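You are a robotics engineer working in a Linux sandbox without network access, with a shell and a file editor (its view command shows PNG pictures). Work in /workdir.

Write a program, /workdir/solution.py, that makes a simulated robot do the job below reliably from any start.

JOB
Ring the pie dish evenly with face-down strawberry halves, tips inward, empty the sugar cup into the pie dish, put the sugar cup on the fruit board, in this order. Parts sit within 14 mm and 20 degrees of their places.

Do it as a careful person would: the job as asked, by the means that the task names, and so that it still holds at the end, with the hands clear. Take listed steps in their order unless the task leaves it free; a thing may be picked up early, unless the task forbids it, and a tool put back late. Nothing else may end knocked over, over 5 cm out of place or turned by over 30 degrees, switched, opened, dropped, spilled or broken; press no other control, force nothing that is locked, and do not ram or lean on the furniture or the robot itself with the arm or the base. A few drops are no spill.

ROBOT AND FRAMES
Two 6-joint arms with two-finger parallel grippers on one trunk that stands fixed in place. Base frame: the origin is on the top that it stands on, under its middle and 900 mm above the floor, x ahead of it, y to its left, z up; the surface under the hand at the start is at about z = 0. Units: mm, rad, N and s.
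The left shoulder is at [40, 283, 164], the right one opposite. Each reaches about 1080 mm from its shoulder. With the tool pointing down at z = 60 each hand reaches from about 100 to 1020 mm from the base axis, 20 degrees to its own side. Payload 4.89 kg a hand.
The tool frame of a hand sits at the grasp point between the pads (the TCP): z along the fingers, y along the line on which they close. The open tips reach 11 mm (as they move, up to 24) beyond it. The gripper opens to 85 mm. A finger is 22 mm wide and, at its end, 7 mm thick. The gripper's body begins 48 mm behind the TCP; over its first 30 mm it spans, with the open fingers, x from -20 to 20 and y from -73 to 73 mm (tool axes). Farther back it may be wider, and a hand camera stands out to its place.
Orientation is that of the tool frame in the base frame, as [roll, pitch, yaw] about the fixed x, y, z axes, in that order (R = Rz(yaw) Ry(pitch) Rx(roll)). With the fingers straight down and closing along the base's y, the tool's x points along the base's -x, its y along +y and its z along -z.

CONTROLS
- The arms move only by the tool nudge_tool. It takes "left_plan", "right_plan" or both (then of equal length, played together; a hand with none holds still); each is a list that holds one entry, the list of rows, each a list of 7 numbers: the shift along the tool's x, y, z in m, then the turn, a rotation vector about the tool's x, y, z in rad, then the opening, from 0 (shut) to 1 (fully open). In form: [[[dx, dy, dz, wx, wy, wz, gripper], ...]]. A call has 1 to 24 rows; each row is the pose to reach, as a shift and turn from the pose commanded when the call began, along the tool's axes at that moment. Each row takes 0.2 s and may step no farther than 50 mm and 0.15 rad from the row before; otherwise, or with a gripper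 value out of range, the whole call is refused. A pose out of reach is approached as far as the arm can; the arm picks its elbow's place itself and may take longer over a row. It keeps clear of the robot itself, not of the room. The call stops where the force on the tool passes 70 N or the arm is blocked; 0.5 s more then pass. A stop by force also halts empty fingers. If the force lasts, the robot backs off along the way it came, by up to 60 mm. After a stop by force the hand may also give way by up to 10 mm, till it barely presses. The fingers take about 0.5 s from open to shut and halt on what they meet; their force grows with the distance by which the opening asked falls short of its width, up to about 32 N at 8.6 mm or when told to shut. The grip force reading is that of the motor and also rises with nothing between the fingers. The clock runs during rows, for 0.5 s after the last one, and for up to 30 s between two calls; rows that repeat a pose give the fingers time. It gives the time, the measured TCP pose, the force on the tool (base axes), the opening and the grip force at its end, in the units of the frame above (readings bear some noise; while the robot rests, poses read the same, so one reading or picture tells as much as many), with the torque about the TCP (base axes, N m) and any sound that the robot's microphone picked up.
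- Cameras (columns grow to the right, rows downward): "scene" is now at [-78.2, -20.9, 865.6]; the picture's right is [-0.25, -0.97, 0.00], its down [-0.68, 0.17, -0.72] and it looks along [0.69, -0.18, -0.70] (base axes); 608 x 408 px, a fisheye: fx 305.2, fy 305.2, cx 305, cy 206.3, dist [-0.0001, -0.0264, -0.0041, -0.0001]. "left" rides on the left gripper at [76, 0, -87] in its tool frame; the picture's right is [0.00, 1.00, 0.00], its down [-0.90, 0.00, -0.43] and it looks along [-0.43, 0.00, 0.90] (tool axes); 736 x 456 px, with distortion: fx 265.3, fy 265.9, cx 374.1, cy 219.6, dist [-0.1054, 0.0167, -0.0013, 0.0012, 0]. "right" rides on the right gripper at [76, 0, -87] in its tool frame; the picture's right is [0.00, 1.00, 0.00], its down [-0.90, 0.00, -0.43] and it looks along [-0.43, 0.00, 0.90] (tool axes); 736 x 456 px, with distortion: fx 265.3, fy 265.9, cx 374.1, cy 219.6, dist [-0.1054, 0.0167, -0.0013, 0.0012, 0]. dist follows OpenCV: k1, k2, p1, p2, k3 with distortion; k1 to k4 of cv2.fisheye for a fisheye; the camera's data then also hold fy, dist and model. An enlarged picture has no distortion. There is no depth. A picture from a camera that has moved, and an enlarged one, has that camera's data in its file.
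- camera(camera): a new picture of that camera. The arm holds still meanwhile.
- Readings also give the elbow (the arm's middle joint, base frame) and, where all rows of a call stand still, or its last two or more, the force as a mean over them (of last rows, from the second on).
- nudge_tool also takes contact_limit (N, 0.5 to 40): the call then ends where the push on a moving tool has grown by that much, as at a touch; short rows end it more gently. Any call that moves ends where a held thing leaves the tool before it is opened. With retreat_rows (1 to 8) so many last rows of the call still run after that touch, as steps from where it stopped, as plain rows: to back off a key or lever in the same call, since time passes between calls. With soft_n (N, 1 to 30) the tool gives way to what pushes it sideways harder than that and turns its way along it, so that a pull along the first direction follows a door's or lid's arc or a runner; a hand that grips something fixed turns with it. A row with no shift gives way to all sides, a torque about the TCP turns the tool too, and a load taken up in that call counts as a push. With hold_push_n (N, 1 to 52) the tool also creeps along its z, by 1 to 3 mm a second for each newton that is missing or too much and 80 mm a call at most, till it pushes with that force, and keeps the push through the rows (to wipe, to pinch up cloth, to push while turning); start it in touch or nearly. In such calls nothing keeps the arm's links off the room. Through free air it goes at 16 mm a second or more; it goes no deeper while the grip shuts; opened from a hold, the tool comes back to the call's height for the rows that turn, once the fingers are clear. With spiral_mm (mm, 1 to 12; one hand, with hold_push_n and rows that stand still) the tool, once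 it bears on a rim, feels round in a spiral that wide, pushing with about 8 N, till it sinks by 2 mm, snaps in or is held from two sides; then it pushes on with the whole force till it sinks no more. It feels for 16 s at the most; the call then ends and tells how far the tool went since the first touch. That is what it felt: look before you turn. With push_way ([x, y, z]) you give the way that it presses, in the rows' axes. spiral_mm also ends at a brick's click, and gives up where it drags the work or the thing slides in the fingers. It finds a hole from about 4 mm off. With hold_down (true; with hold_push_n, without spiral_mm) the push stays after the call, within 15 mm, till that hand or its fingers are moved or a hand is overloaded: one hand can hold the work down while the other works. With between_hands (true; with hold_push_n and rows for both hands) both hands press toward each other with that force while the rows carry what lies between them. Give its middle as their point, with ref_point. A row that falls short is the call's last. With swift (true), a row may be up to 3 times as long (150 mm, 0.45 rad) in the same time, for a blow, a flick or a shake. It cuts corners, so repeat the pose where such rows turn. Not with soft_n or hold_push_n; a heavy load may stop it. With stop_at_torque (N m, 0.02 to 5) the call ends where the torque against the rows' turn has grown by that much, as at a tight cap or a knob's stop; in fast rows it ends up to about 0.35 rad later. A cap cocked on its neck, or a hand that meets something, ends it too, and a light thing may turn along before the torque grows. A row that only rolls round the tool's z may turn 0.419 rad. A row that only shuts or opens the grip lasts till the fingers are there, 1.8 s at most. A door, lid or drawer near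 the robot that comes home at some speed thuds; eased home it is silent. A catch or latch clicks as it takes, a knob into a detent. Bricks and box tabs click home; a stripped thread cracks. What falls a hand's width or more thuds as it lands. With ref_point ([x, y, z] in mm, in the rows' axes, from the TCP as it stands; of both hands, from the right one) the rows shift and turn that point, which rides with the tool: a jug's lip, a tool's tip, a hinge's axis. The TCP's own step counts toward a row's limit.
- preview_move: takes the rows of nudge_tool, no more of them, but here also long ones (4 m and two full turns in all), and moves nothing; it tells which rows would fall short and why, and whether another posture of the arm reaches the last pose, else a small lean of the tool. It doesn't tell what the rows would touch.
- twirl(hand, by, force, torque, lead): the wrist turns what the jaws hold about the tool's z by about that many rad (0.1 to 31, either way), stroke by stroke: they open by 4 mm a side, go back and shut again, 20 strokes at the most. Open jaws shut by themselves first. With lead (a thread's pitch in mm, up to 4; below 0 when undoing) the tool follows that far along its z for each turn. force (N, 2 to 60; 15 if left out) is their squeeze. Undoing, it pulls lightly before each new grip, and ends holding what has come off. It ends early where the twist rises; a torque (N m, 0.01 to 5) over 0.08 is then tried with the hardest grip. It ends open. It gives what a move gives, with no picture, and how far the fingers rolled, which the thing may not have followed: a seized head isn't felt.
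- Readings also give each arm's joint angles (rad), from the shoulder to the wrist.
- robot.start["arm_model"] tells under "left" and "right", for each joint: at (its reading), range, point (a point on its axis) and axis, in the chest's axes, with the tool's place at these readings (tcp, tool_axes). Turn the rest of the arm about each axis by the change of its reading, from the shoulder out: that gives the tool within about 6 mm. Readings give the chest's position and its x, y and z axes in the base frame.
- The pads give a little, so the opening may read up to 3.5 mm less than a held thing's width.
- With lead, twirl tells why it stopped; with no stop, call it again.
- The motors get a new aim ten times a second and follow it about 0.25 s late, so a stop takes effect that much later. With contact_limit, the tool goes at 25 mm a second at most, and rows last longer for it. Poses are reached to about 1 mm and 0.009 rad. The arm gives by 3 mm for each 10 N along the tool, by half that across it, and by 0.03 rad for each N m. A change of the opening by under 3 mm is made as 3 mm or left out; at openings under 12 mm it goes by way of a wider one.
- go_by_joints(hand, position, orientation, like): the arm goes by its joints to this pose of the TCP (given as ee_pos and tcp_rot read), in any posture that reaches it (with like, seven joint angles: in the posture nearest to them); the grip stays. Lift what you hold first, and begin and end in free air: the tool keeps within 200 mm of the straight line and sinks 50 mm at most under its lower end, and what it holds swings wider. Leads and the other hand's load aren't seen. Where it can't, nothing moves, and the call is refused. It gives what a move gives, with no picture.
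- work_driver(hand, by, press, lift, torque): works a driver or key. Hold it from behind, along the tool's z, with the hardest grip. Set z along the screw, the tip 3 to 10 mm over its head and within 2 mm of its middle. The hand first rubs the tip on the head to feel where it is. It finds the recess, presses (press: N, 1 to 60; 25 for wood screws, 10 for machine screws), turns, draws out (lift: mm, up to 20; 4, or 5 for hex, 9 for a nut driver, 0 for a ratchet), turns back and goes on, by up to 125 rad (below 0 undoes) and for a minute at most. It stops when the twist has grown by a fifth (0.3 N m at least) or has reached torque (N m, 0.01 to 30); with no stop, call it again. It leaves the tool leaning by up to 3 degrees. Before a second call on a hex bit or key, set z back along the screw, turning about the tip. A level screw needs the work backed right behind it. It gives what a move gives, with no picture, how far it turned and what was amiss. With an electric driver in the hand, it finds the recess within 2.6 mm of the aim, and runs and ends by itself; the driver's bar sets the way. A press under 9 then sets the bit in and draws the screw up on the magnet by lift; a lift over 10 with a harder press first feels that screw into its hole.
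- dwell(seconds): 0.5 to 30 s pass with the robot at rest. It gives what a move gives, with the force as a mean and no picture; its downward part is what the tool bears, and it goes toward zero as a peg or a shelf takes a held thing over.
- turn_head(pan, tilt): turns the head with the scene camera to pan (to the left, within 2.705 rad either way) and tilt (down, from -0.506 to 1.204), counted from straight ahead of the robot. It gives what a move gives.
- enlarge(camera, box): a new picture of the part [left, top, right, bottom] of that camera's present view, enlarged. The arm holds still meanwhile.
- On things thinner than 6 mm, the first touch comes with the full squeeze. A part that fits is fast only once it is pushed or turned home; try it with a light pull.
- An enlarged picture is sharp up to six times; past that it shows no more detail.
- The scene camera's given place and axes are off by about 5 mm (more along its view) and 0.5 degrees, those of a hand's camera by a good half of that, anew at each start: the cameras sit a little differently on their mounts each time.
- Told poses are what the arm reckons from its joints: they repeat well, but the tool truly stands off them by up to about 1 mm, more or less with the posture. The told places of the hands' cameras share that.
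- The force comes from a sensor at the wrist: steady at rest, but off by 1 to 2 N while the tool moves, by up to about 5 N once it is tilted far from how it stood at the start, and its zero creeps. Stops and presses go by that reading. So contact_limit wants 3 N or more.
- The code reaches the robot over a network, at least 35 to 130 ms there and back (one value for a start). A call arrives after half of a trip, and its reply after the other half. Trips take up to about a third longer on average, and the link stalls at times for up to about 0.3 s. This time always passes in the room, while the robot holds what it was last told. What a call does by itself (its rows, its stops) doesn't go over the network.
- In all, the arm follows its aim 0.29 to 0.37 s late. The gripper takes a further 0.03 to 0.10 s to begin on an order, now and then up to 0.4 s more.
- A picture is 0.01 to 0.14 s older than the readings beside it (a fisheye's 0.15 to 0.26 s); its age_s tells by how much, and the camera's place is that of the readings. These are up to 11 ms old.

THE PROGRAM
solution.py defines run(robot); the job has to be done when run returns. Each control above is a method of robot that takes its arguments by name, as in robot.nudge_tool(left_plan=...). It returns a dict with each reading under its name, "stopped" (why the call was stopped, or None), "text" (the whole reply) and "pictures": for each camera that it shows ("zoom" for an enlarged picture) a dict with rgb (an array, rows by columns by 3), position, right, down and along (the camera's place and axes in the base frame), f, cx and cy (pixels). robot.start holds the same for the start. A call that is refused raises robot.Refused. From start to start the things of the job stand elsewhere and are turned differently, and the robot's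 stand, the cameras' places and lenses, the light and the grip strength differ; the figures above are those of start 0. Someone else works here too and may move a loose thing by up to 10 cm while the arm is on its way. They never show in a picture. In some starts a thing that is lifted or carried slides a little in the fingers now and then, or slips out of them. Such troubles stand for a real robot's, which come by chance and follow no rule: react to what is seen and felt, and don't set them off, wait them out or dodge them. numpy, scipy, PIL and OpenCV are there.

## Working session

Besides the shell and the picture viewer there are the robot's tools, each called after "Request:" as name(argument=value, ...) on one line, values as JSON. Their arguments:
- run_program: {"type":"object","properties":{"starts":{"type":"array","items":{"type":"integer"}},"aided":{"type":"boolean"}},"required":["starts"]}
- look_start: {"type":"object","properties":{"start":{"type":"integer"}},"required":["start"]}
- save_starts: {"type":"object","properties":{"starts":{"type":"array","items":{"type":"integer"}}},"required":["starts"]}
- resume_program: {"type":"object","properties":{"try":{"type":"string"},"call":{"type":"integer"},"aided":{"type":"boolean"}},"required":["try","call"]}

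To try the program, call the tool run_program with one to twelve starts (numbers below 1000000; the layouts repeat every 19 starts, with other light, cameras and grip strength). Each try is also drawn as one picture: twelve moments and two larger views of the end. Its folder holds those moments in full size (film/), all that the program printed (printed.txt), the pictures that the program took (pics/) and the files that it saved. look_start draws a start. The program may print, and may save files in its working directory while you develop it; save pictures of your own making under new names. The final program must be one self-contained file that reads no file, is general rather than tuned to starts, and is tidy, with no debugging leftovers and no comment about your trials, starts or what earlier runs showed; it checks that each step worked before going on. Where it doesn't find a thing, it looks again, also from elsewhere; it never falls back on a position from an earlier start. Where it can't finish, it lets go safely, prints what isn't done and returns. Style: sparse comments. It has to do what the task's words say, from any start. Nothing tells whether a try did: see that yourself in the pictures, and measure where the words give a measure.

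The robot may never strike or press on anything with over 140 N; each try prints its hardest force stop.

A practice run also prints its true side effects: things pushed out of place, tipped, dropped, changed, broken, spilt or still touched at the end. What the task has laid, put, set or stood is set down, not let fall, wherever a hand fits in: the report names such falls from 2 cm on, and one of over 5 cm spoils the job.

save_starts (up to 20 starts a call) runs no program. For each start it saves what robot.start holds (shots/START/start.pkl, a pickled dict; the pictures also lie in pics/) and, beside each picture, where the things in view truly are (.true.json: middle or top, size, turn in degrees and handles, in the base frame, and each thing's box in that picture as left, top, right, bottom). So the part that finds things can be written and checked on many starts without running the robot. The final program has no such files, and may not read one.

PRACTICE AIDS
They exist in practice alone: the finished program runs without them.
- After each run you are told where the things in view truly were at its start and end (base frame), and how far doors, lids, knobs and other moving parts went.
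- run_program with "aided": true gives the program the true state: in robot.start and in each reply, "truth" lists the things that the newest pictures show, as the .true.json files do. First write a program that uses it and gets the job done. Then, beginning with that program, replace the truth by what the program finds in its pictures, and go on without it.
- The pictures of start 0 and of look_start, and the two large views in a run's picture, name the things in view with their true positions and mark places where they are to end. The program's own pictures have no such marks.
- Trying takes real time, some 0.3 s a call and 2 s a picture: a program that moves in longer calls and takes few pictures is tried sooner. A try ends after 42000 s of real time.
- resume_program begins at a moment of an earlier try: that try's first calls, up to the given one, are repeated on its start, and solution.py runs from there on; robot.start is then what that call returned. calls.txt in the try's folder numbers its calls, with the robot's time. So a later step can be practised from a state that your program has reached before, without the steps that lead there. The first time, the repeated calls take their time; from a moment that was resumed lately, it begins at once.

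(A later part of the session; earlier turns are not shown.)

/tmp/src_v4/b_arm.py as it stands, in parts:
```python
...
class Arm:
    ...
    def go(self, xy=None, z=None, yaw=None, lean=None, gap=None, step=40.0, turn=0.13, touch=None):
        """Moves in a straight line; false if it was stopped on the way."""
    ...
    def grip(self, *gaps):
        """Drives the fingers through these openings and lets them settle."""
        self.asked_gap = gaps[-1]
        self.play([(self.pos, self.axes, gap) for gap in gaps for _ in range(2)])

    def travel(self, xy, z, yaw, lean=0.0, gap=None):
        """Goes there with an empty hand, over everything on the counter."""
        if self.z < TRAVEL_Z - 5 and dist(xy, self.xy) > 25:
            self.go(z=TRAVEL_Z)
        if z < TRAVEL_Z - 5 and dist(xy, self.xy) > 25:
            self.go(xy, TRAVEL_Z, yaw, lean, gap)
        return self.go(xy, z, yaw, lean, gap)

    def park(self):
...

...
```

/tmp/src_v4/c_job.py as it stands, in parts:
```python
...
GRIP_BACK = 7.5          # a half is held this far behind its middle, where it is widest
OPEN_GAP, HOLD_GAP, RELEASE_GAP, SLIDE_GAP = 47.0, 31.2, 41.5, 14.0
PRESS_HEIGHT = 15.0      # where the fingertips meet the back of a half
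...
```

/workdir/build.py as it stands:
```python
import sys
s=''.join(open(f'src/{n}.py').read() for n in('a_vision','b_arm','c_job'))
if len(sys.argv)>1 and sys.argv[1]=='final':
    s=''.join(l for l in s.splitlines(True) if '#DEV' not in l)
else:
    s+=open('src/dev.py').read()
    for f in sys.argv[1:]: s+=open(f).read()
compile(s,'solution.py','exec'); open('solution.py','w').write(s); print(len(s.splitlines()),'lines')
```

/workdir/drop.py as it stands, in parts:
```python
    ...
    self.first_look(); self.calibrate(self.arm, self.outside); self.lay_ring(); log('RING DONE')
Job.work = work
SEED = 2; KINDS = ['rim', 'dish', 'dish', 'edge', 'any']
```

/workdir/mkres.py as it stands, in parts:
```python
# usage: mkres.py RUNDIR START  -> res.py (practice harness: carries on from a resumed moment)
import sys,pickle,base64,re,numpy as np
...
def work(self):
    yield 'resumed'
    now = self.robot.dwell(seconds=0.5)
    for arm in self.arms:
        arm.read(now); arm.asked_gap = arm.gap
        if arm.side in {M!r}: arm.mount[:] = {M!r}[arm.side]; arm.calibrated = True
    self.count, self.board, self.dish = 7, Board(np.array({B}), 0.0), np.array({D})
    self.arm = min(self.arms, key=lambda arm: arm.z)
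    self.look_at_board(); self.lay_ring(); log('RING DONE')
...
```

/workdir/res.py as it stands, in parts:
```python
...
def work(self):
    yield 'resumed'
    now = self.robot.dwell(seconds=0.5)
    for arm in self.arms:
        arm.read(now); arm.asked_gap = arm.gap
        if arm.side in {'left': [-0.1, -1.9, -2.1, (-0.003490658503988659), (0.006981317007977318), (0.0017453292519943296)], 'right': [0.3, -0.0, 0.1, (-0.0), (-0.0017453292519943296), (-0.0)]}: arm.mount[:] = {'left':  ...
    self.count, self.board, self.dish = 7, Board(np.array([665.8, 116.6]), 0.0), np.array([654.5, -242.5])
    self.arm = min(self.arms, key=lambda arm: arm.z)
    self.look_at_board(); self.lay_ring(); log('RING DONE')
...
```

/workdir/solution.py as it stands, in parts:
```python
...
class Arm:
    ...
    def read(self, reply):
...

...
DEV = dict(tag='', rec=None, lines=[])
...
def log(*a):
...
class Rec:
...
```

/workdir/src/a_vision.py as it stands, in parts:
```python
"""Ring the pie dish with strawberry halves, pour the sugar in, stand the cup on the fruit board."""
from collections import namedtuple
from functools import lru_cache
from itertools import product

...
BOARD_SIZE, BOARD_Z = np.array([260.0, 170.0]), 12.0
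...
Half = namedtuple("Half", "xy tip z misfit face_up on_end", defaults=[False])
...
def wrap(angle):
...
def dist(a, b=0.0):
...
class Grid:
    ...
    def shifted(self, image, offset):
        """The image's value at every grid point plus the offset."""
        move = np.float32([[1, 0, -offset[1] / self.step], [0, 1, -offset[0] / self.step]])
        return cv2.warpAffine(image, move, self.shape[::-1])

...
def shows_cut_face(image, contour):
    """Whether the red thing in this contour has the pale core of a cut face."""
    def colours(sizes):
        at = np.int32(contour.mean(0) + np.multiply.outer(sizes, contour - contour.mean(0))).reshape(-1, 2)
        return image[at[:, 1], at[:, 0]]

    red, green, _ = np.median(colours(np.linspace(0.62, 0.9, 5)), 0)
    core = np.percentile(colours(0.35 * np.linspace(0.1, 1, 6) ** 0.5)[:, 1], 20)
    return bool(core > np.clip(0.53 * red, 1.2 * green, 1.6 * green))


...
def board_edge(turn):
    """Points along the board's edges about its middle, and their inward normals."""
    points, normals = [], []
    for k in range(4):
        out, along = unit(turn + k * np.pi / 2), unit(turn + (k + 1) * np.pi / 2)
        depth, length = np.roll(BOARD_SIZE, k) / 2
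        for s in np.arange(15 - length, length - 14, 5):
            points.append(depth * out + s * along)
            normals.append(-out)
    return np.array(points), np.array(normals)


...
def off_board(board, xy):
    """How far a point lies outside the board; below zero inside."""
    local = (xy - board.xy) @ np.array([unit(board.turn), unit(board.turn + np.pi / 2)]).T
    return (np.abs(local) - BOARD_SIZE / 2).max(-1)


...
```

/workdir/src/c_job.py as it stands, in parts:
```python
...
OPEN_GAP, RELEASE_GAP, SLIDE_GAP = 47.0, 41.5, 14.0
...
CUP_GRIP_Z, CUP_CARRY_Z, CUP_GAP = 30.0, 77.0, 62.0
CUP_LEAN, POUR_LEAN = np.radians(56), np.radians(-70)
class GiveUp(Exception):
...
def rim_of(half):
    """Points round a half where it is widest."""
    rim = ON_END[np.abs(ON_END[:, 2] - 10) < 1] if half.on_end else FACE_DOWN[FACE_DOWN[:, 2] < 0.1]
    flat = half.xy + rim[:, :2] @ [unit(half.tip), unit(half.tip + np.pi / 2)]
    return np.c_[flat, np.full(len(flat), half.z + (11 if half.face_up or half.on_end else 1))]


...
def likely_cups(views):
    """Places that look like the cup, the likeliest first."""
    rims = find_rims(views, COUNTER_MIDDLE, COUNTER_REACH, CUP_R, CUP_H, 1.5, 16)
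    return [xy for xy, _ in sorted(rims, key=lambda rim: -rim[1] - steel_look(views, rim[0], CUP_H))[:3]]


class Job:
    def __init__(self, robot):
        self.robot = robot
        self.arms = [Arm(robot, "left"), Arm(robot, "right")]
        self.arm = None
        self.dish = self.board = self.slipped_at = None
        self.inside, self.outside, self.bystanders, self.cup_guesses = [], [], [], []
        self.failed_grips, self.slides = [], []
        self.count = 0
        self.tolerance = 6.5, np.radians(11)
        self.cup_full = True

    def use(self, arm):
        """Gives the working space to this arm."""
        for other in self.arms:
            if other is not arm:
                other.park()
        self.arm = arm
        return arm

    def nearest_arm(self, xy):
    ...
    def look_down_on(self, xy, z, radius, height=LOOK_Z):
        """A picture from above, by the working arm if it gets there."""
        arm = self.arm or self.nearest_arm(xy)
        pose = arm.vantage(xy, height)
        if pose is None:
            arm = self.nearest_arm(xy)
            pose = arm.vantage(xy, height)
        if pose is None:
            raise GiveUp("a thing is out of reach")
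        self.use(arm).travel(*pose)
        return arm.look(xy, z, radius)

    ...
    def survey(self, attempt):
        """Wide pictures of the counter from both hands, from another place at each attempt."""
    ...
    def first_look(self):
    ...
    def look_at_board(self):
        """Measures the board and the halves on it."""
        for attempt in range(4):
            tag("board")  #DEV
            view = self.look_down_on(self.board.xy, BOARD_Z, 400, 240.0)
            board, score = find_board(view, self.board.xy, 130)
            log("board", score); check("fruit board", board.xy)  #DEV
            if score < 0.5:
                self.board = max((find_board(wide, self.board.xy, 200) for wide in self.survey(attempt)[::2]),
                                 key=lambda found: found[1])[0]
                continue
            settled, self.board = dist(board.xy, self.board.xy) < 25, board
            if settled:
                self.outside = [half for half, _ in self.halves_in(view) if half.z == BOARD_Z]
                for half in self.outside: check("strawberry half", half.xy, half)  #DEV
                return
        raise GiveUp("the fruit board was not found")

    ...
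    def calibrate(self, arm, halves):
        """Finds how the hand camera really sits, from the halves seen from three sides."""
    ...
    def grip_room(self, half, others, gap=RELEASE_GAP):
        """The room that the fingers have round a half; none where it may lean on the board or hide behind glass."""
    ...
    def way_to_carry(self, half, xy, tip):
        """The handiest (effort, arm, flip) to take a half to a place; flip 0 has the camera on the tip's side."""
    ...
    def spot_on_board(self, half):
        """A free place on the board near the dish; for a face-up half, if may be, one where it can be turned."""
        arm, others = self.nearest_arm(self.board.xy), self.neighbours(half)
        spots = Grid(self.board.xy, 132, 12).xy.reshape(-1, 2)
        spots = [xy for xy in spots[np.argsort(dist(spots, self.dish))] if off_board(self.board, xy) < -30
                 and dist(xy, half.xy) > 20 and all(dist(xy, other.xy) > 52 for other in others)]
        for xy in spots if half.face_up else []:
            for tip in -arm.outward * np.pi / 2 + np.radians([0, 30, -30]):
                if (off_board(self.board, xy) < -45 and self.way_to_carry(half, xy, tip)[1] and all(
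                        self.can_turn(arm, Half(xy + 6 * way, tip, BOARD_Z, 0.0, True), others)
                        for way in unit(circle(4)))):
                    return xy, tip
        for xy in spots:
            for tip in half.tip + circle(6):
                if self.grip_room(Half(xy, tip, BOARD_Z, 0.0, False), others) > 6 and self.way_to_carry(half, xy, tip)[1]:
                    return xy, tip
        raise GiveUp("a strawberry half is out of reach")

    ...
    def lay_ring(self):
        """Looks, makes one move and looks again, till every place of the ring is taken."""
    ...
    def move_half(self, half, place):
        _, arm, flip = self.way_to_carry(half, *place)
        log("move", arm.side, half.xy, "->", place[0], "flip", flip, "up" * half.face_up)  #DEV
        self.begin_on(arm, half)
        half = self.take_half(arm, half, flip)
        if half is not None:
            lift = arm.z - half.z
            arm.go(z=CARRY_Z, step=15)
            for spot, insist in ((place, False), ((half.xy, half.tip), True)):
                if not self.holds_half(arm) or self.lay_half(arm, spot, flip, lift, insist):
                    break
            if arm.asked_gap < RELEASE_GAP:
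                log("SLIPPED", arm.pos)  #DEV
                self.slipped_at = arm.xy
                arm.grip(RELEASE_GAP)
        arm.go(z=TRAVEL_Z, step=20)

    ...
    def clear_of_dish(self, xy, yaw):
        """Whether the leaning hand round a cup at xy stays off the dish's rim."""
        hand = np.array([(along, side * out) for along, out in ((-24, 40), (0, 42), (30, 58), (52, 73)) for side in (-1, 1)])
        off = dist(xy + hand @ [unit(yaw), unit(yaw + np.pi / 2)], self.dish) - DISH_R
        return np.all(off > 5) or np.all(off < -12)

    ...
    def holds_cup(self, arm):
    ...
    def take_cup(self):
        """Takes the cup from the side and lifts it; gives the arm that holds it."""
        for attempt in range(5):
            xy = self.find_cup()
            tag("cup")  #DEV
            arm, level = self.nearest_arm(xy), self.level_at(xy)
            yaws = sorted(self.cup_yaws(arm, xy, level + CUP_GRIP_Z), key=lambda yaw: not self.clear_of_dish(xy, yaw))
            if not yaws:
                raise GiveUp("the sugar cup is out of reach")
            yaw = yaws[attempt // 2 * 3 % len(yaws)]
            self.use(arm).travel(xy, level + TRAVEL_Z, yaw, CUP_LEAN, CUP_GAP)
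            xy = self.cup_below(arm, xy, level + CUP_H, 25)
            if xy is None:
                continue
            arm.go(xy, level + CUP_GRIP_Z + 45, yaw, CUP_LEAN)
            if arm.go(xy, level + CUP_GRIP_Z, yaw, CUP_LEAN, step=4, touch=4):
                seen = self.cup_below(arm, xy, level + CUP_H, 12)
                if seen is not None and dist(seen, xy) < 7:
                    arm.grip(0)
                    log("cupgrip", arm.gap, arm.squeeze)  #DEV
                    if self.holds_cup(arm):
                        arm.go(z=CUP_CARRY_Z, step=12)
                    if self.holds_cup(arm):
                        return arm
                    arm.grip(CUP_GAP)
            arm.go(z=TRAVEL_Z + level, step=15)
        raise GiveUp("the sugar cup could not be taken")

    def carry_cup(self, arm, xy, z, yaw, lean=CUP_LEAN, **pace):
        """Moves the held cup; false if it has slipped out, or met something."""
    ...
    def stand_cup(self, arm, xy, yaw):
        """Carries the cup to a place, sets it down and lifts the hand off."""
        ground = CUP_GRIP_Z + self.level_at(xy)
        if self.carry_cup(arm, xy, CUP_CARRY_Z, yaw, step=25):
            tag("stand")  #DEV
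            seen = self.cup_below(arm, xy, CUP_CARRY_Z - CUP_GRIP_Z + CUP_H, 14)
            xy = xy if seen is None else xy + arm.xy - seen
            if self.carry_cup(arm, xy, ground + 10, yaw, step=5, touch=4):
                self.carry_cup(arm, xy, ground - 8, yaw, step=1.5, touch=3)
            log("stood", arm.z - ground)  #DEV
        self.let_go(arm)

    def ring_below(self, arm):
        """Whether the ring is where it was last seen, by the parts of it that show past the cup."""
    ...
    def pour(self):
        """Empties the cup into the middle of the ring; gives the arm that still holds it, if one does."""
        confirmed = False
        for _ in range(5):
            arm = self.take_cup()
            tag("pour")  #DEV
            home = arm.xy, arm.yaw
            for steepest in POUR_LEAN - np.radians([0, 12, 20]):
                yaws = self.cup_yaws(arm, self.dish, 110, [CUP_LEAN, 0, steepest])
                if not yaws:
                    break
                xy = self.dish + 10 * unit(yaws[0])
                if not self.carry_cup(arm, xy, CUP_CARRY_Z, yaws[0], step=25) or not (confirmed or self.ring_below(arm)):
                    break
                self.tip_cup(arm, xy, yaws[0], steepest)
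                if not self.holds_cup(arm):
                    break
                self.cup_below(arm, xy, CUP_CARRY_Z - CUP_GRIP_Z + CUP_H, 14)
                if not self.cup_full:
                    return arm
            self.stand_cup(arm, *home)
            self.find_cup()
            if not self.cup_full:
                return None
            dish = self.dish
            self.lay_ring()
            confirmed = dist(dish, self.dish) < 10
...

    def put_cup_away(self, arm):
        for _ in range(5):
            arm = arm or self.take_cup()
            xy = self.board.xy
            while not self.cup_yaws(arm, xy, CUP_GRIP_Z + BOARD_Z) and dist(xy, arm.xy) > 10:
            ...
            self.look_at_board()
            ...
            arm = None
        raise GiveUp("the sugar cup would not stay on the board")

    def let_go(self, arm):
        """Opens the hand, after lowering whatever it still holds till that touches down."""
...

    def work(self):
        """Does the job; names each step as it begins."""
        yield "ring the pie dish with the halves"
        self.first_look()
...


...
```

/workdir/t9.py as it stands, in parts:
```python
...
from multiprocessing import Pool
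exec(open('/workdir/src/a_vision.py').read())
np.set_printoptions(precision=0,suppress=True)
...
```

```bash
cd /workdir && grep -vE "\?|dish |board |stopped" runs/044_start109/log.txt | cut -c1-200; cat runs/044_start109/printed.txt
```

```text
 283.7 c3 p-1 TILTED (579.0 -100.0 7.0) 169 169.0
 283.7 c3 p-1 TILTED (631.0 -122.0 7.0) 169 -58.0
 295.7 c11 p4 move left [ 578.2 -100. ] -> [652.3  33.1] flip 0 up
 309.5 c18 p5 touch -0.117 41.5
 324.4 c27 p5 grip 36.7 1.1 n 8 37.00/0.1 36.88/0.4 36.86/0.3 36.84/0.2 36.82/0.1 36.80/0.0 36.78/0.0 36.76/1.1
 326.0 c29 p5 TILTED (580.0 -100.0 54.0) 169 169.0
 331.2 c31 p6 TILTED (654.0 34.0 54.0) 169 -30.0
 331.2 c31 p7 held 36.7 0.9 (([-0.8 -0.1] 0.317 1.1))
 335.8 c34 p7 laid 0.783 0.7
 341.9 c39 p7 TILTED (653.0 33.0 19.0) 169 -30.0
 350.0 c45 p11 turn left [652.4  34.1]
 369.4 c56 p12 grip 37.3 1.0 n 6 37.00/1.2 36.88/0.6 36.86/0.7 36.84/0.5 36.82/0.2 36.80/1.0
 379.4 c59 p12 turned 0.4 1.3
 394.4 c69 p16 move right [659.5  48.7] -> [ 647.1 -294.7] flip 0 
 409.6 c76 p17 touch -0.1 47.0
 415.9 c80 p17 grip 36.0 1.5 n 3 35.35/0.9 35.23/0.6 35.21/1.5
 420.5 c84 p19 held 36.0 0.8 (([1.  1.3] -1.9 0.831))
 425.6 c87 p19 laid 0.8 0.8
 430.9 c92 p20 slide [ 630.3 -121.7] -> [673.2 -85.7] cost -3.6 gap 52 h 3.5 up
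 451.0 c100 p20 TILTED (676.0 -85.0 7.0) 169 -56.0
 459.4 c106 p24 move right [675.9 -84.4] -> [652.8  33.6] flip 0 up
 467.8 c111 p25 touch 0.1 47.0
 482.9 c120 p25 grip 36.7 1.4 n 8 37.00/0.7 36.88/0.8 36.86/0.3 36.84/0.3 36.82/0.5 36.80/0.1 36.78/0.1 36.76/1.4
 486.8 c123 p25 TILTED (653.0 34.0 54.0) 169 0
 486.8 c123 p26 held 36.7 0.9 (([-0.4 -0.8] 0.28 1.2))
 491.5 c126 p26 laid 0.2 0.6
 497.5 c131 p26 TILTED (653.0 35.0 19.0) 169 0
 506.5 c134 p28 turn left [652.9  35.7]
 540.0 c151 p29 grip 37.3 1.1 n 12 36.86/0.7 36.84/0.1 36.82/0.1 36.80/0.7 36.78/0.7 36.76/0.4 36.74/0.2 36.72/0.3 36.70/0.7 36.68/1.1
 550.2 c154 p29 turned -0.5 0.9
 558.4 c160 p31 move left [649.7  53.2] -> [ 637.4 -192.1] flip 0 
 572.5 c167 p32 touch 0 47.0
 580.6 c172 p32 grip 35.6 1.9 n 4 35.35/1.2 35.23/1.0 35.21/0.7 35.19/1.9
 589.0 c176 p33 held 35.6 1.5 (([ 0.4 -1.2] 0.844 0.578))
 594.0 c179 p33 laid 0.5 1.8
 599.3 c184 p34 RING DONE
```

```bash
cd /workdir && cp -r src /tmp/src_v5 && python3 build.py final && awk 'length>120{print FILENAME": "FNR": "length}' solution.py; grep -n "#" solution.py; python3 -m pyflakes solution.py 2>&1 | head; python3 - <<'E'
import ast,re
s=open('solution.py').read(); t=ast.parse(s)
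names=[n.name for n in ast.walk(t) if isinstance(n,(ast.FunctionDef,ast.ClassDef))]+[x.id for n in t.body if isinstance(n,ast.Assign) for tt in n.targets for x in ast.walk(tt) if isinstance(x,ast.Name)]
for n in names:
    if len(re.findall(r'\b'+n+r'\b',s))<2: print('unused',n)
print(sum(ast.get_docstring(n) is not None for n in ast.walk(t) if isinstance(n,(ast.FunctionDef,ast.ClassDef))),'docstrings of',sum(isinstance(n,(ast.FunctionDef,ast.ClassDef)) for n in ast.walk(t)))
for a in set(re.findall(r'self\.(\w+)',s)):
    if len(re.findall(r'\.'+a+r'\b',s))<2 and 'def '+a not in s: print('attr',a)
E
sed -n 283,298p src/c_job.py
```

```text
1237 lines
solution.py: 821: 122
solution.py: 1067: 125
solution.py: 1171: 121
11:# Sizes of the things, in mm.
15:# Radius of a half along its axis, from the cut end to the tip.
19:# On its back a half rests with the tip a little down.
21:# Standing on its cut end, with the face toward +x.
57:# ---------------------------------------------------------------- pictures
137:# ---------------------------------------------------------------- halves
222:# ---------------------------------------------------------------- rims
284:# ---------------------------------------------------------------- board
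344:# ---------------------------------------------------------------- arms
484:# ---------------------------------------------------------------- the job
487:RING_R = 53.0            # the cut ends then lie just inside the dish's wall
488:GRIP_BACK = 7.5          # a half is held this far behind its middle, where it is widest
490:FLANK_GAP, RIM_GAP = 35.35, 37.0   # the pads first touch a face-down half, and one that lies otherwise
491:PRESS_HEIGHT = 15.0      # where the fingertips meet the back of a half
492:CARRY_Z = 71.5           # a held half just clears the dish's rim
560:    # ------------------------------------------------------------ finding things
711:    # ------------------------------------------------------------ room for the fingers
750:    # ------------------------------------------------------------ planning the ring
912:    # ------------------------------------------------------------ handling halves
1058:    # ------------------------------------------------------------ the sugar
python3.13: No module named pyflakes
unused run
72 docstrings of 124
    # ------------------------------------------------------------ planning the ring

    def places(self, phase):
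        return [(self.dish + RING_R * unit(angle), wrap(angle + np.pi)) for angle in phase + circle(self.count)]

    def sort_ring(self, phase):
        """For the ring at this phase: its free places, and the halves in the dish that are on none."""
        free, misplaced = [], list(self.inside)
        for xy, tip in self.places(phase):
            sitting = [k for k, half in enumerate(misplaced) if half.misfit < GOOD_FIT and not half.face_up
                       and dist(half.xy, xy) < self.tolerance[0] and abs(wrap(half.tip - tip)) < self.tolerance[1]]
            if sitting:
                misplaced.pop(sitting[0])
            else:
                free.append((xy, tip))
        return free, misplaced
```

```bash
cd /workdir && python3 - <<'E'
import re
def edit(path, pairs):
    s=open(path).read()
    for a,b in pairs:
        assert s.count(a)==1,(path,a,s.count(a))
        s=s.replace(a,b)
    open(path,'w').write(s)
edit('src/a_vision.py',[
('from collections import namedtuple\n','from collections import namedtuple\nfrom contextlib import suppress\n'),
('        """The image\'s value at every grid point plus the offset."""\n',''),
('    """Whether the red thing in this contour has the pale core of a cut face."""\n',''),
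('    """Points along the board\'s edges about its middle, and their inward normals."""\n',''),
('    """How far a point lies outside the board; below zero inside."""\n',''),
])
edit('src/b_arm.py',[
('        """Drives the fingers through these openings and lets them settle."""\n',''),
('        """Goes there with an empty hand, over everything on the counter."""\n',''),
])
edit('src/c_job.py',[
('''FLANK_GAP, RIM_GAP = 35.35, 37.0   # the pads first touch a face-down half, and one that lies otherwise
''','''FLANK_GAP = 35.35        # where the pads first touch a face-down half
RIM_GAP = 37.0           # and one that lies otherwise
'''),
('    """Points round a half where it is widest."""\n',''),
('    """Places that look like the cup, the likeliest first."""\n',''),
('        """Gives the working space to this arm."""\n',''),
('        """A picture from above, by the working arm if it gets there."""\n',''),
('        """Measures the board and the halves on it."""\n',''),
('        """Whether the leaning hand round a cup at xy stays off the dish\'s rim."""\n',''),
('        """Carries the cup to a place, sets it down and lifts the hand off."""\n',''),
('        """Takes the cup from the side and lifts it; gives the arm that holds it."""\n',''),
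('''                if self.grip_room(Half(xy, tip, BOARD_Z, 0.0, False), others) > 6 and self.way_to_carry(half, xy, tip)[1]:
''','''                room = self.grip_room(Half(xy, tip, BOARD_Z, 0.0, False), others)
                if room > 6 and self.way_to_carry(half, xy, tip)[1]:
'''),
('''        hand = np.array([(along, side * out) for along, out in ((-24, 40), (0, 42), (30, 58), (52, 73)) for side in (-1, 1)])
''','''        flank = np.array([(-24, 40), (0, 42), (30, 58), (52, 73)])
        hand = np.r_[flank, flank * [1, -1]]
'''),
('''        """Empties the cup into the middle of the ring; gives the arm that still holds it, if one does."""
''','''        """Empties the cup into the middle of the ring; an empty cup stays in the hand."""
'''),
('''                if not self.carry_cup(arm, xy, CUP_CARRY_Z, yaws[0], step=25) or not (confirmed or self.ring_below(arm)):
''','''                arrived = self.carry_cup(arm, xy, CUP_CARRY_Z, yaws[0], step=25)
                if not (arrived and (confirmed or self.ring_below(arm))):
'''),
('''                if not self.cup_full:
                    return arm
''','''                if not self.cup_full:
                    return
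'''),
('''            if not self.cup_full:
                return None
''','''            if not self.cup_full:
                return
'''),
('''    def put_cup_away(self, arm):
        for _ in range(5):
            arm = arm or self.take_cup()
''','''    def put_cup_away(self):
        for _ in range(5):
            arm = self.arm if self.holds_cup(self.arm) else self.take_cup()
'''),
('''                return
            arm = None
        raise GiveUp("the sugar cup would not stay''','''                return
        raise GiveUp("the sugar cup would not stay'''),
])
s=open('src/c_job.py').read()
s=s[:s.index('    def work(self):')]+'''    # ------------------------------------------------------------ the steps

    def ring_dish(self):
        self.first_look()
        self.calibrate(self.arm, self.outside)
        self.lay_ring()
        self.look_at_board()

    def empty_cup(self):
        self.calibrate(self.nearest_arm(self.cup_guesses[0]), self.inside)
        self.lay_ring()
        self.tolerance = 11.0, np.radians(17)
        self.pour()

    def steps(self):
        return [("ring the pie dish with the halves", self.ring_dish),
                ("empty the sugar cup into the dish", self.empty_cup),
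                ("put the cup on the fruit board", self.put_cup_away),
                ("check that the ring still holds", self.lay_ring)]


def run(robot):
    robot = Rec(robot)  #DEV
    job = Job(robot)
    to_do = job.steps()
    try:
        while to_do:
            to_do[0][1]()
            to_do.pop(0)
    except Exception as reason:
        import traceback; log(traceback.format_exc())  #DEV
        print(f"Not done: {'; '.join(name for name, _ in to_do)} ({reason})")
        if job.arm:
            with suppress(robot.Refused):
                job.let_go(job.arm)
    for arm in job.arms:
        with suppress(robot.Refused):
            arm.park()
'''
open('src/c_job.py','w').write(s)
d=open('drop.py').read()
d=d.replace('HOLD_GAP','arm.asked_gap').replace("""def work(self):
    yield 'ring'
""","def work(self):\n").replace("Job.work = work","Job.steps = lambda self: [('ring', lambda: work(self))]")
open('drop.py','w').write(d)
d=open('mkres.py').read()
d=d.replace("    yield 'resumed'\n","").replace("Job.work = work","Job.steps = lambda self: [('ring', lambda: work(self))]")
open('mkres.py','w').write(d)
E
python3 build.py final && awk 'length>120{print FILENAME": "FNR": "length}' solution.py; sed -n '/the sugar$/,$p' solution.py | sed -n '85,200p'
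```

```text
1234 lines
        view = arm.look()
        parts = [view.cast(blob.rays, FLOOR_Z + 8) for blob in red_blobs(view)]
        matches = sum(any(dist(part, half.xy).max() < 33 for part in parts) for half in self.inside)
        return matches >= len(self.inside) - 2

    def tip_cup(self, arm, xy, yaw, steepest):
        """Turns the cup over above xy and back, with the camera kept above the dish."""
        for lean, turn in ((-0.35, 0.1), (-0.79, 0.035), (-1.01, 0.035), (steepest, 0.05)):
            z = max(CUP_CARRY_Z, 68 - CAMERA_OUT * np.sin(lean) - CAMERA_BACK * np.cos(lean))
            if not self.carry_cup(arm, xy, z, yaw, lean, turn=turn):
                break
        else:
            self.robot.dwell(seconds=1.5)
        arm.go(xy, max(arm.z - 25, CUP_CARRY_Z + 10), yaw, max(arm.lean, -0.5), turn=0.1)
        arm.go(xy, CUP_CARRY_Z, yaw, CUP_LEAN, turn=0.1)

    def pour(self):
        """Empties the cup into the middle of the ring; an empty cup stays in the hand."""
        confirmed = False
        for _ in range(5):
            arm = self.take_cup()
            home = arm.xy, arm.yaw
            for steepest in POUR_LEAN - np.radians([0, 12, 20]):
                yaws = self.cup_yaws(arm, self.dish, 110, [CUP_LEAN, 0, steepest])
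                if not yaws:
                    break
                xy = self.dish + 10 * unit(yaws[0])
                arrived = self.carry_cup(arm, xy, CUP_CARRY_Z, yaws[0], step=25)
                if not (arrived and (confirmed or self.ring_below(arm))):
                    break
                self.tip_cup(arm, xy, yaws[0], steepest)
                if not self.holds_cup(arm):
                    break
                self.cup_below(arm, xy, CUP_CARRY_Z - CUP_GRIP_Z + CUP_H, 14)
                if not self.cup_full:
                    return
            self.stand_cup(arm, *home)
            self.find_cup()
            if not self.cup_full:
                return
            dish = self.dish
            self.lay_ring()
            confirmed = dist(dish, self.dish) < 10
        raise GiveUp("the sugar would not leave the cup")

    def put_cup_away(self):
        for _ in range(5):
            arm = self.arm if self.holds_cup(self.arm) else self.take_cup()
            xy = self.board.xy
            while not self.cup_yaws(arm, xy, CUP_GRIP_Z + BOARD_Z) and dist(xy, arm.xy) > 10:
                xy = xy + 10 * unit(bearing(arm.xy - xy))
            yaws = self.cup_yaws(arm, xy, CUP_GRIP_Z + BOARD_Z) or [arm.yaw]
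            self.stand_cup(arm, xy, max(yaws, key=lambda yaw: self.clear_of_dish(xy, yaw)))
            self.look_at_board()
            if dist(self.find_cup(), self.board.xy) < 9:
                return
        raise GiveUp("the sugar cup would not stay on the board")

    def let_go(self, arm):
        """Opens the hand, after lowering whatever it still holds till that touches down."""
        if arm.squeeze > 0.35 and arm.z > CUP_GRIP_Z + BOARD_Z + 12:
            arm.go(z=tips(arm.gap), step=3, touch=4)
        arm.grip(min(arm.gap + 17, FULL_GAP))
        arm.go(z=max(arm.z, TRAVEL_Z + BOARD_Z), step=15)

    # ------------------------------------------------------------ the steps

    def ring_dish(self):
        self.first_look()
        self.calibrate(self.arm, self.outside)
        self.lay_ring()
        self.look_at_board()

    def empty_cup(self):
        self.calibrate(self.nearest_arm(self.cup_guesses[0]), self.inside)
        self.lay_ring()
        self.tolerance = 11.0, np.radians(17)
        self.pour()

    def steps(self):
        return [("ring the pie dish with the halves", self.ring_dish),
                ("empty the sugar cup into the dish", self.empty_cup),
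                ("put the cup on the fruit board", self.put_cup_away),
                ("check that the ring still holds", self.lay_ring)]


def run(robot):
    job = Job(robot)
    to_do = job.steps()
    try:
        while to_do:
            to_do[0][1]()
            to_do.pop(0)
    except Exception as reason:
        print(f"Not done: {'; '.join(name for name, _ in to_do)} ({reason})")
        if job.arm:
            with suppress(robot.Refused):
                job.let_go(job.arm)
    for arm in job.arms:
        with suppress(robot.Refused):
            arm.park()
```

```bash
cd /workdir && grep -H "stopped" runs/0*/log.txt | grep -v "changed by as much" | cut -c1-200 | awk -F: '{print}' | head -60; grep -c cupgrip runs/0*/log.txt | awk -F: '$2>1'
```

```text
runs/008_start2/log.txt: 117.1 c77 p19 stopped [704.2 198.4  35.2] stopped in row 4 (left hand): the held thing left the tool; the commanded pose is now the measured one
runs/008_start2/log.txt: 176.8 c119 p25 stopped [620.3 282.8  35.5] stopped in row 4 (left hand): the held thing left the tool; the commanded pose is now the measured one
runs/008_start2/log.txt: 180.7 c121 p25 stopped [620.2 282.7  35.3] stopped in row 4 (left hand): the held thing left the tool; the commanded pose is now the measured one
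runs/008_start4/log.txt:  76.7 c54 p16 stopped [ 713.2 -122.8   36. ] stopped in row 2 (right hand): the held thing left the tool; the commanded pose is now the measured one
runs/008_start4/log.txt: 198.4 c137 p28 stopped [689.   -5.9  35.8] stopped in row 2 (right hand): the held thing left the tool; the commanded pose is now the measured one
runs/008_start7/log.txt:  90.4 c50 p13 stopped [638.5 169.5  35.8] stopped in row 2 (left hand): the held thing left the tool; the commanded pose is now the measured one
runs/008_start7/log.txt: 154.6 c93 p19 stopped [612.6 141.3  71.9] stopped in row 5 (left hand): the held thing left the tool; the commanded pose is now the measured one
runs/008_start7/log.txt: 207.6 c130 p26 stopped [625.4  61.   71.6] stopped in row 7 (left hand): the held thing left the tool; the commanded pose is now the measured one
runs/018_start1/log.txt: 177.7 c124 p28 stopped [ 623.8 -131.1   35.4] stopped in row 6 (left hand): the held thing left the tool; the commanded pose is now the measured one
runs/018_start10/log.txt: 116.7 c74 p19 stopped [609.8   7.3  71.9] stopped in row 3 (right hand): the held thing left the tool; the commanded pose is now the measured one
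runs/018_start12/log.txt: 266.3 c163 p33 stopped [700.9 122.1  71. ] stopped in row 6 (left hand): the held thing left the tool; the commanded pose is now the measured one
runs/018_start13/log.txt: 158.4 c107 p22 stopped [690.9  83.6  71.7] stopped in row 8 (left hand): the held thing left the tool; the commanded pose is now the measured one
runs/018_start14/log.txt: 105.0 c64 p19 stopped [659.8 -55.1  71.4] stopped in row 4 (right hand): the held thing left the tool; the commanded pose is now the measured one
runs/018_start14/log.txt: 201.3 c136 p31 stopped [689.1 -26.4  71.4] stopped in row 6 (right hand): the held thing left the tool; the commanded pose is now the measured one
runs/018_start14/log.txt: 223.9 c151 p34 stopped [ 646.  -300.9   71.7] stopped in row 12 (right hand): the held thing left the tool; the commanded pose is now the measured one
runs/018_start14/log.txt: 235.4 c162 p36 stopped [ 647.7 -249.7   70.7] stopped in row 3 (right hand): the held thing left the tool; the commanded pose is now the measured one
runs/018_start14/log.txt: 367.0 c248 p60 stopped [615.8 -74.1  70.4] stopped in row 10 (right hand): the held thing left the tool; the commanded pose is now the measured one
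runs/018_start7/log.txt: 115.0 c69 p16 stopped [609.4 -49.4  70.5] stopped in row 11 (left hand): the held thing left the tool; the commanded pose is now the measured one
runs/018_start7/log.txt: 388.5 c287 p69 stopped [608.9 -45.5  71.3] stopped in row 3 (left hand): the held thing left the tool; the commanded pose is now the measured one
runs/018_start9/log.txt: 194.9 c133 p28 stopped [717.1 173.4  71.4] stopped in row 4 (left hand): the held thing left the tool; the commanded pose is now the measured one
runs/018_start9/log.txt: 242.7 c167 p34 stopped [625.2  84.   71.6] stopped in row 8 (left hand): the held thing left the tool; the commanded pose is now the measured one
runs/026_start14/log.txt: 106.0 c63 p19 stopped [646.1 -61.9  70.7] stopped in row 6 (right hand): the held thing left the tool; the commanded pose is now the measured one
runs/026_start14/log.txt: 126.2 c78 p22 stopped [ 636.1 -185.    71.6] stopped in row 7 (right hand): the held thing left the tool; the commanded pose is now the measured one
runs/026_start14/log.txt: 270.3 c176 p40 stopped [645.7 186.1  70.6] stopped in row 3 (right hand): the held thing left the tool; the commanded pose is now the measured one
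runs/026_start14/log.txt: 338.2 c213 p46 stopped [ 647.8 -302.4   71.3] stopped in row 15 (right hand): the held thing left the tool; the commanded pose is now the measured one
runs/026_start18/log.txt: 212.9 c145 p28 stopped [ 668.3 -159.1   69.8] stopped in row 16 (left hand): the held thing left the tool; the commanded pose is now the measured one
runs/026_start7/log.txt: 156.4 c96 p22 stopped [698.9 -80.2  70.9] stopped in row 13 (left hand): the held thing left the tool; the commanded pose is now the measured one
runs/027_start14/log.txt: 150.5 c94 p22 stopped [ 605.1 -167.7   71.8] stopped in row 9 (right hand): the held thing left the tool; the commanded pose is now the measured one
runs/027_start18/log.txt: 198.1 c134 p28 stopped [667.8  33.3  71.6] stopped in row 7 (left hand): the held thing left the tool; the commanded pose is now the measured one
runs/027_start7/log.txt:  85.2 c50 p13 stopped [576.2  86.6  71.1] stopped in row 5 (left hand): the held thing left the tool; the commanded pose is now the measured one
runs/027_start7/log.txt: 164.8 c103 p22 stopped [613.7 144.5  72.2] stopped in row 5 (left hand): the held thing left the tool; the commanded pose is now the measured one
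runs/027_start7/log.txt: 296.9 c185 p36 stopped [ 608.5 -164.3   73.5] stopped in row 11 (left hand): the held thing left the tool; the commanded pose is now the measured one
runs/028_start103/log.txt: 257.6 c165 p34 stopped [688.4 -42.9  59.9] stopped in row 1 (left hand): the held thing left the tool; the commanded pose is now the measured one
runs/028_start104/log.txt: 162.1 c107 p22 stopped [709.4 -72.9  72.4] stopped in row 11 (left hand): the held thing left the tool; the commanded pose is now the measured one
runs/029_start112/log.txt: 167.4 c115 p26 stopped [ 577.8 -101.1   60.1] stopped in row 1 (left hand): the held thing left the tool; the commanded pose is now the measured one
runs/029_start112/log.txt: 282.1 c196 p41 stopped [628.4 -21.7  60.1] stopped in row 1 (left hand): the held thing left the tool; the commanded pose is now the measured one
runs/029_start112/log.txt: 441.8 c306 p64 stopped [ 611.5 -140.7   72.1] stopped in row 11 (left hand): the held thing left the tool; the commanded pose is now the measured one
runs/029_start113/log.txt: 205.7 c139 p27 stopped [626.  280.7  71.3] stopped in row 3 (left hand): the held thing left the tool; the commanded pose is now the measured one
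runs/029_start113/log.txt: 227.5 c155 p30 stopped [619.7  12.5  71.7] stopped in row 8 (left hand): the held thing left the tool; the commanded pose is now the measured one
runs/035_start117/log.txt:  58.8 c29 p10 stopped [605.6 146.3  35.4] stopped in row 2 (left hand): the held thing left the tool; the commanded pose is now the measured one
runs/035_start117/log.txt: 135.4 c73 p21 stopped [608.8   2.8  23.4] stopped in row 2 (right hand): the held thing left the tool; the commanded pose is now the measured one
runs/035_start117/log.txt: 166.4 c95 p26 stopped [609.6  11.4  23.2] stopped in row 4 (right hand): the held thing left the tool; the commanded pose is now the measured one
runs/035_start117/log.txt: 194.0 c113 p31 stopped [691.9 129.1  35. ] stopped in row 2 (right hand): the held thing left the tool; the commanded pose is now the measured one
runs/035_start117/log.txt: 251.5 c155 p39 stopped [679.2 186.7  34.9] stopped in row 2 (right hand): the held thing left the tool; the commanded pose is now the measured one
runs/035_start117/log.txt: 284.1 c176 p44 stopped [642.6  91.5  72.1] stopped in row 6 (right hand): the held thing left the tool; the commanded pose is now the measured one
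runs/035_start120/log.txt: 196.4 c125 p34 stopped [ 629.1 -205.5   70.8] stopped in row 7 (right hand): the held thing left the tool; the commanded pose is now the measured one
runs/035_start120/log.txt: 814.5 c480 p127 stopped [ 614.8 -171.    70.4] stopped in row 10 (left hand): the held thing left the tool; the commanded pose is now the measured one
runs/028_start105/log.txt:5
runs/028_start108/log.txt:5
```

```bash
cd /workdir && python3 - <<'E'
s=open('src/c_job.py').read()
a="        if arm.squeeze > 0.35 and arm.z > CUP_GRIP_Z + BOARD_Z + 12:\n"
b="        if arm.asked_gap < RELEASE_GAP and arm.gap > 25 and arm.z > CUP_GRIP_Z + BOARD_Z + 12:\n"
assert a in s
open('src/c_job.py','w').write(s.replace(a,b))
E
cat > cupdrop.py <<'E'

# practice only: lets the cup fall in the middle of a carry
_carry = Job.carry_cup; CD = dict(n=0)
def carry_cup(self, arm, xy, z, yaw, lean=CUP_LEAN, **pace):
    if dist(xy, arm.xy) > 60 and self.holds_cup(arm):
        CD['n'] += 1
        if CD['n'] in WHICH:
            share = WHICH[CD['n']]
            arm.go(arm.xy + share * (xy - arm.xy), z, arm.yaw + share * wrap(yaw - arm.yaw), lean, step=25)
            arm.grip(56); arm.grip(0); log('CUPDROP', arm.pos, arm.gap)
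            self.cup_guesses = [arm.xy]
            return False
    return _carry(self, arm, xy, z, yaw, lean, **pace)
Job.carry_cup = carry_cup
def more(self):
    self.cup_guesses = likely_cups(self.survey(0)); self.empty_cup(); self.put_cup_away(); self.lay_ring(); log('ALL DONE')
Job.steps = lambda self: [('ring', lambda: work(self)), ('cup', lambda: more(self))]
WHICH = {1: 0.25, 3: 0.8}
E
grep -n "cupgrip" -B14 runs/043_start7/log.txt | cut -c1-110 | grep -v strawberry | head; python3 mkres.py 043_start7 7 && python3 build.py res.py cupdrop.py
```

```text
116- 283.8 c176 p35    ? pie dish [ 645.7 -117.1] err [ 0.7 -1.1]
124- 286.5 c178 p36 cup 1.6 0.0988 0.386
125- 286.5 c178 p36    ? sugar cup [ 554.4 -313.5] err [-0.6 -0.5]
126- 294.4 c181 p37 cup 1.7 0.0896 0.335
127- 294.4 c181 p37    ? sugar cup [ 554.5 -315. ] err [-0.5 -2. ]
128- 299.0 c184 p38 cup 1.7 0.0887 0.0943
129- 299.0 c184 p38    ? sugar cup [ 555.2 -314.3] err [ 0.2 -1.3]
130: 301.4 c185 p38 cupgrip 44.7 28.7
1362 lines
```

Request:
resume_program(try="043_start7", call=176, aided=true)

```text
start 7: the program ran to its end; ended at 292 s after 5 calls; force stops 0; side effects: none; picture: runs/045_start7/film.png
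truly, at the start (base frame, mm): pie dish middle [645.0, -116.0, 20.0], turned 24.0 degrees; strawberry half middle [631.0, 168.0, 21.0], turned 98.0 degrees; strawberry half middle [653.0, 226.0, 21.0], turned -111.0 degrees; strawberry half middle [650.0, 289.0, 21.0], turned 75.0 degrees; strawberry half middle [660.0, 354.0, 21.0], turned 56.0 degrees; strawberry half middle [569.0, 208.0, 21.0], turned -71.0 degrees; strawberry half middle [567.0, 274.0, 21.0], turned 66.0 degrees; strawberry half middle [589.0, 333.0, 21.0], turned -72.0 degrees; sugar cup middle [555.0, -313.0, 17.0], turned -112.0 degrees; fruit board middle [612.0, 265.0, 6.0], turned 81.0 degrees; strawberry top middle [409.0, 281.0, 21.0], turned -116.0 degrees; strawberry top middle [434.0, 281.0, 13.0], turned -98.0 degrees; strawberry slice middle [335.0, 2.0, 70.0], turned -155.0 degrees; strawberry slice middle [333.0, -23.0, 54.0], turned -47.0 degrees; strawberry slice middle [316.0, -28.0, 55.0], turned -32.0 degrees; strawberry slice middle [343.0, -6.0, 48.0], turned -38.0 degrees
truly, at the end (base frame, mm): pie dish middle [645.0, -116.0, 20.0], turned 24.0 degrees; strawberry half middle [658.0, -64.0, 14.0], turned 168.0 degrees; strawberry half middle [613.0, -75.0, 14.0], turned -142.0 degrees; strawberry half middle [694.0, -95.0, 14.0], turned 117.0 degrees; strawberry half middle [657.0, -168.0, 14.0], turned 13.0 degrees; strawberry half middle [613.0, -156.0, 14.0], turned -38.0 degrees; strawberry half middle [692.0, -139.0, 14.0], turned 64.0 degrees; strawberry half middle [592.0, -117.0, 14.0], turned -91.0 degrees; sugar cup middle [555.0, -313.0, 17.0], turned -112.0 degrees; fruit board middle [612.0, 265.0, 6.0], turned 81.0 degrees; kitchen scale tare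 button middle [514.0, -515.0, 19.0], slid to -0.0 (shut 0.0, open 2.0); scraps tub lid middle [599.0, 700.0, 135.0], turned to -0.0 degrees (shut 0.0, open 108.0); strawberry middle [392.0, 453.0, 14.0], turned -71.0 degrees; strawberry middle [398.0, 406.0, 15.0], turned 76.0 degrees; strawberry middle [340.0, 445.0, 14.0], turned -74.0 degrees; sugar dish middle [385.0, -385.0, 23.0], turned -90.0 degrees
truly, parts that move: kitchen scale tare button slides from 0 (shut) to 2 (open) mm: -0 at the start, -0 to -0 on the way, -0 at the end; scraps tub lid turns from 0 (shut) to 108 (open) degrees: -0 at the start, -0 to -0 on the way, -0 at the end; clamshell lid turns from 0 (shut) to 180 (open) degrees: 180 at the start, 180 to 180 on the way, 180 at the end
Not done: ring; cup (1.0035294117647058 is not a number from 0 to 1)
```

```bash
cd /workdir && sed -i 's/arm.asked_gap = arm.gap/arm.asked_gap = min(arm.gap, 85.0)/' mkres.py && python3 mkres.py 043_start7 7 && python3 build.py res.py cupdrop.py
```

```text
1362 lines
```

Request:
resume_program(try="043_start7", call=176, aided=true)

```text
start 7: the program ran to its end; ended at 451 s after 110 calls; force stops 0; side effects: sugar cup tipped; something was spilt; picture: runs/046_start7/film.png
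truly, at the start (base frame, mm): pie dish middle [645.0, -116.0, 20.0], turned 24.0 degrees; strawberry half middle [631.0, 168.0, 21.0], turned 98.0 degrees; strawberry half middle [653.0, 226.0, 21.0], turned -111.0 degrees; strawberry half middle [650.0, 289.0, 21.0], turned 75.0 degrees; strawberry half middle [660.0, 354.0, 21.0], turned 56.0 degrees; strawberry half middle [569.0, 208.0, 21.0], turned -71.0 degrees; strawberry half middle [567.0, 274.0, 21.0], turned 66.0 degrees; strawberry half middle [589.0, 333.0, 21.0], turned -72.0 degrees; sugar cup middle [555.0, -313.0, 17.0], turned -112.0 degrees; fruit board middle [612.0, 265.0, 6.0], turned 81.0 degrees; strawberry top middle [409.0, 281.0, 21.0], turned -116.0 degrees; strawberry top middle [434.0, 281.0, 13.0], turned -98.0 degrees; strawberry slice middle [335.0, 2.0, 70.0], turned -155.0 degrees; strawberry slice middle [333.0, -23.0, 54.0], turned -47.0 degrees; strawberry slice middle [316.0, -28.0, 55.0], turned -32.0 degrees; strawberry slice middle [343.0, -6.0, 48.0], turned -38.0 degrees
truly, at the end (base frame, mm): pie dish middle [645.0, -116.0, 20.0], turned 24.0 degrees; strawberry half middle [658.0, -64.0, 14.0], turned 168.0 degrees; strawberry half middle [613.0, -75.0, 14.0], turned -142.0 degrees; strawberry half middle [694.0, -95.0, 14.0], turned 117.0 degrees; strawberry half middle [657.0, -168.0, 14.0], turned 13.0 degrees; strawberry half middle [613.0, -156.0, 14.0], turned -38.0 degrees; strawberry half middle [692.0, -139.0, 14.0], turned 64.0 degrees; strawberry half middle [592.0, -117.0, 14.0], turned -91.0 degrees; sugar cup middle [638.0, 222.0, 32.0], turned -41.0 degrees; fruit board middle [612.0, 265.0, 6.0], turned 81.0 degrees; scraps tub lid middle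 [599.0, 700.0, 135.0], turned to -0.0 degrees (shut 0.0, open 108.0); kitchen scale tare button middle [514.0, -515.0, 19.0], slid to -0.0 (shut 0.0, open 2.0); strawberry middle [392.0, 453.0, 14.0], turned -71.0 degrees; strawberry middle [398.0, 406.0, 15.0], turned 76.0 degrees; strawberry clamshell middle [345.0, 421.0, 19.0], turned -81.0 degrees; sugar dish middle [385.0, -385.0, 23.0], turned -90.0 degrees
truly, parts that move: scraps tub lid turns from 0 (shut) to 108 (open) degrees: -0 at the start, -0 to -0 on the way, -0 at the end; clamshell lid turns from 0 (shut) to 180 (open) degrees: 180 at the start, 180 to 180 on the way, 180 at the end; kitchen scale tare button slides from 0 (shut) to 2 (open) mm: -0 at the start, -0 to -0 on the way, -0 at the end; scraps tub handle turns from -138 (shut) to 138 (open) degrees: -138 at the start, -138 to -138 on the way, -138 at the end
Not done: cup (the sugar cup was not found standing)
```

```bash
cd /workdir && grep -vE "\? (straw|pie|fruit)|dish |board " runs/046_start7/log.txt | cut -c1-150; cat runs/046_start7/printed.txt
```

```text
 291.9 c5 p1 RING DONE
 310.1 c16 p7 cup 1.5 0.106 0.495
 310.1 c16 p7    ? sugar cup [ 554.  -312.7] err [-1.   0.3]
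 314.2 c18 p8 cup 1.6 0.0876 0.364
 314.2 c18 p8    ? sugar cup [ 554.9 -314.6] err [-0.1 -1.6]
 318.9 c21 p9 cup 1.7 0.0897 0.138
 318.9 c21 p9    ? sugar cup [ 555.6 -313.9] err [ 0.6 -0.9]
 321.2 c22 p9 cupgrip 44.7 28.7
 327.2 c26 p9 CUPDROP [ 577.2 -267.8   77.1] 0
 332.5 c30 p9 MOVED sugar cup (555.0 -313.0 17.0) (577.0 -249.0 17.0) 0
 332.5 c30 p10 cup 1.5 0.0929 0.434
 332.5 c30 p10    ? sugar cup [ 577.5 -248.3] err [0.5 0.7]
 336.8 c34 p12 cup 1.6 0.0934 0.445
 336.8 c34 p12    ? sugar cup [ 577.4 -248.8] err [0.4 0.2]
 339.5 c36 p13 cup 1.3 0.0906 0.278
 339.5 c36 p13    ? sugar cup [ 577.9 -250.3] err [ 0.9 -1.3]
 344.0 c39 p14 cup 1.5 0.0904 0.0168
 344.0 c39 p14    ? sugar cup [ 578.2 -250.4] err [ 1.2 -1.4]
 345.6 c40 p14 cupgrip 44.3 28.9
 368.7 c50 p14 MOVED sugar cup (577.0 -249.0 17.0) (646.0 -123.0 66.0) 5
 368.7 c50 p15 cup 1.2 0.00222 -0.594
 368.7 c50 p15    ? sugar cup [ 647.2 -123.5] err [ 1.2 -0.5]
 375.4 c53 p15 CUPDROP [617.7 186.5  76.3] 0
 380.7 c57 p15 MOVED sugar cup (646.0 -123.0 66.0) (638.0 222.0 32.0) 81
 389.6 c60 p17 cup 0.601 0.00572 0.331
 389.6 c60 p17    ? sugar cup [610.4 206.4] err [-27.6 -15.6]
 399.6 c69 p22 cup 0.613 0.0136 0.409
 399.6 c69 p22    ? sugar cup [617.5 214. ] err [-20.5  -8. ]
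 403.0 c71 p23 cup 0.395 0.00488 0.1
 403.0 c71 p23    ? sugar cup [592.5 642. ] err [-45.5 420. ]
 407.6 c74 p24 cup 0.632 0.141 0.251
 407.6 c74 p24    ? sugar cup [ 511.4 -451. ] err [-126.6 -673. ]
 416.9 c83 p29 cup 0.651 0.00814 0.334
 416.9 c83 p29    ? sugar cup [614.8 208.5] err [-23.2 -13.5]
 419.5 c85 p30 cup 0.28 0.00316 -0.02
 419.5 c85 p30    ? sugar cup [721.3 518.1] err [ 83.3 296.1]
 422.4 c87 p31 cup 0.421 0.00212 -0.113
 422.4 c87 p31    ? sugar cup [871.6 210.2] err [233.6 -11.8]
 433.2 c96 p36 cup 0.763 0.015 0.5
 433.2 c96 p36    ? sugar cup [621.4 219.7] err [-16.6  -2.3]
 435.3 c98 p37 cup 0.426 0.00279 -1.0
 435.3 c98 p37    ? sugar cup [821.9  78.8] err [ 183.9 -143.2]
 437.2 c100 p38 cup 0.366 0.00213 0.0138
 437.2 c100 p38    ? sugar cup [774.7 293.7] err [136.7  71.7]
 442.1 c106 p42 Traceback (most recent call last):
  File "solution.py", line 1269, in run
    to_do[0][1]()
    ~~~~~~~~~~~^^
  File "solution.py", line 1361, in <lambda>
    Job.steps = lambda self: [('ring', lambda: work(self)), ('cup', lambda: more(self))]
                                                                            ~~~~^^^^^^
  File "solution.py", line 1360, in more
    self.cup_guesses = likely_cups(self.survey(0)); self.empty_cup(); self.put_cup_away(); self.lay_ring(); log('ALL DONE')
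                                                                      ~~~~~~~~~~~~~~~~~^^
  File "solution.py", line 1231, in put_cup_away
    if dist(self.find_cup(), self.board.xy) < 9:
            ~~~~~~~~~~~~~^^
  File "solution.py", line 1124, in find_cup
    raise GiveUp("the sugar cup was not found standing")
<run_path>.GiveUp: the sugar cup was not found standing

Not done: cup (the sugar cup was not found standing)
```

```bash
cd /workdir && python3 build.py drop.py
```

```text
1356 lines
```

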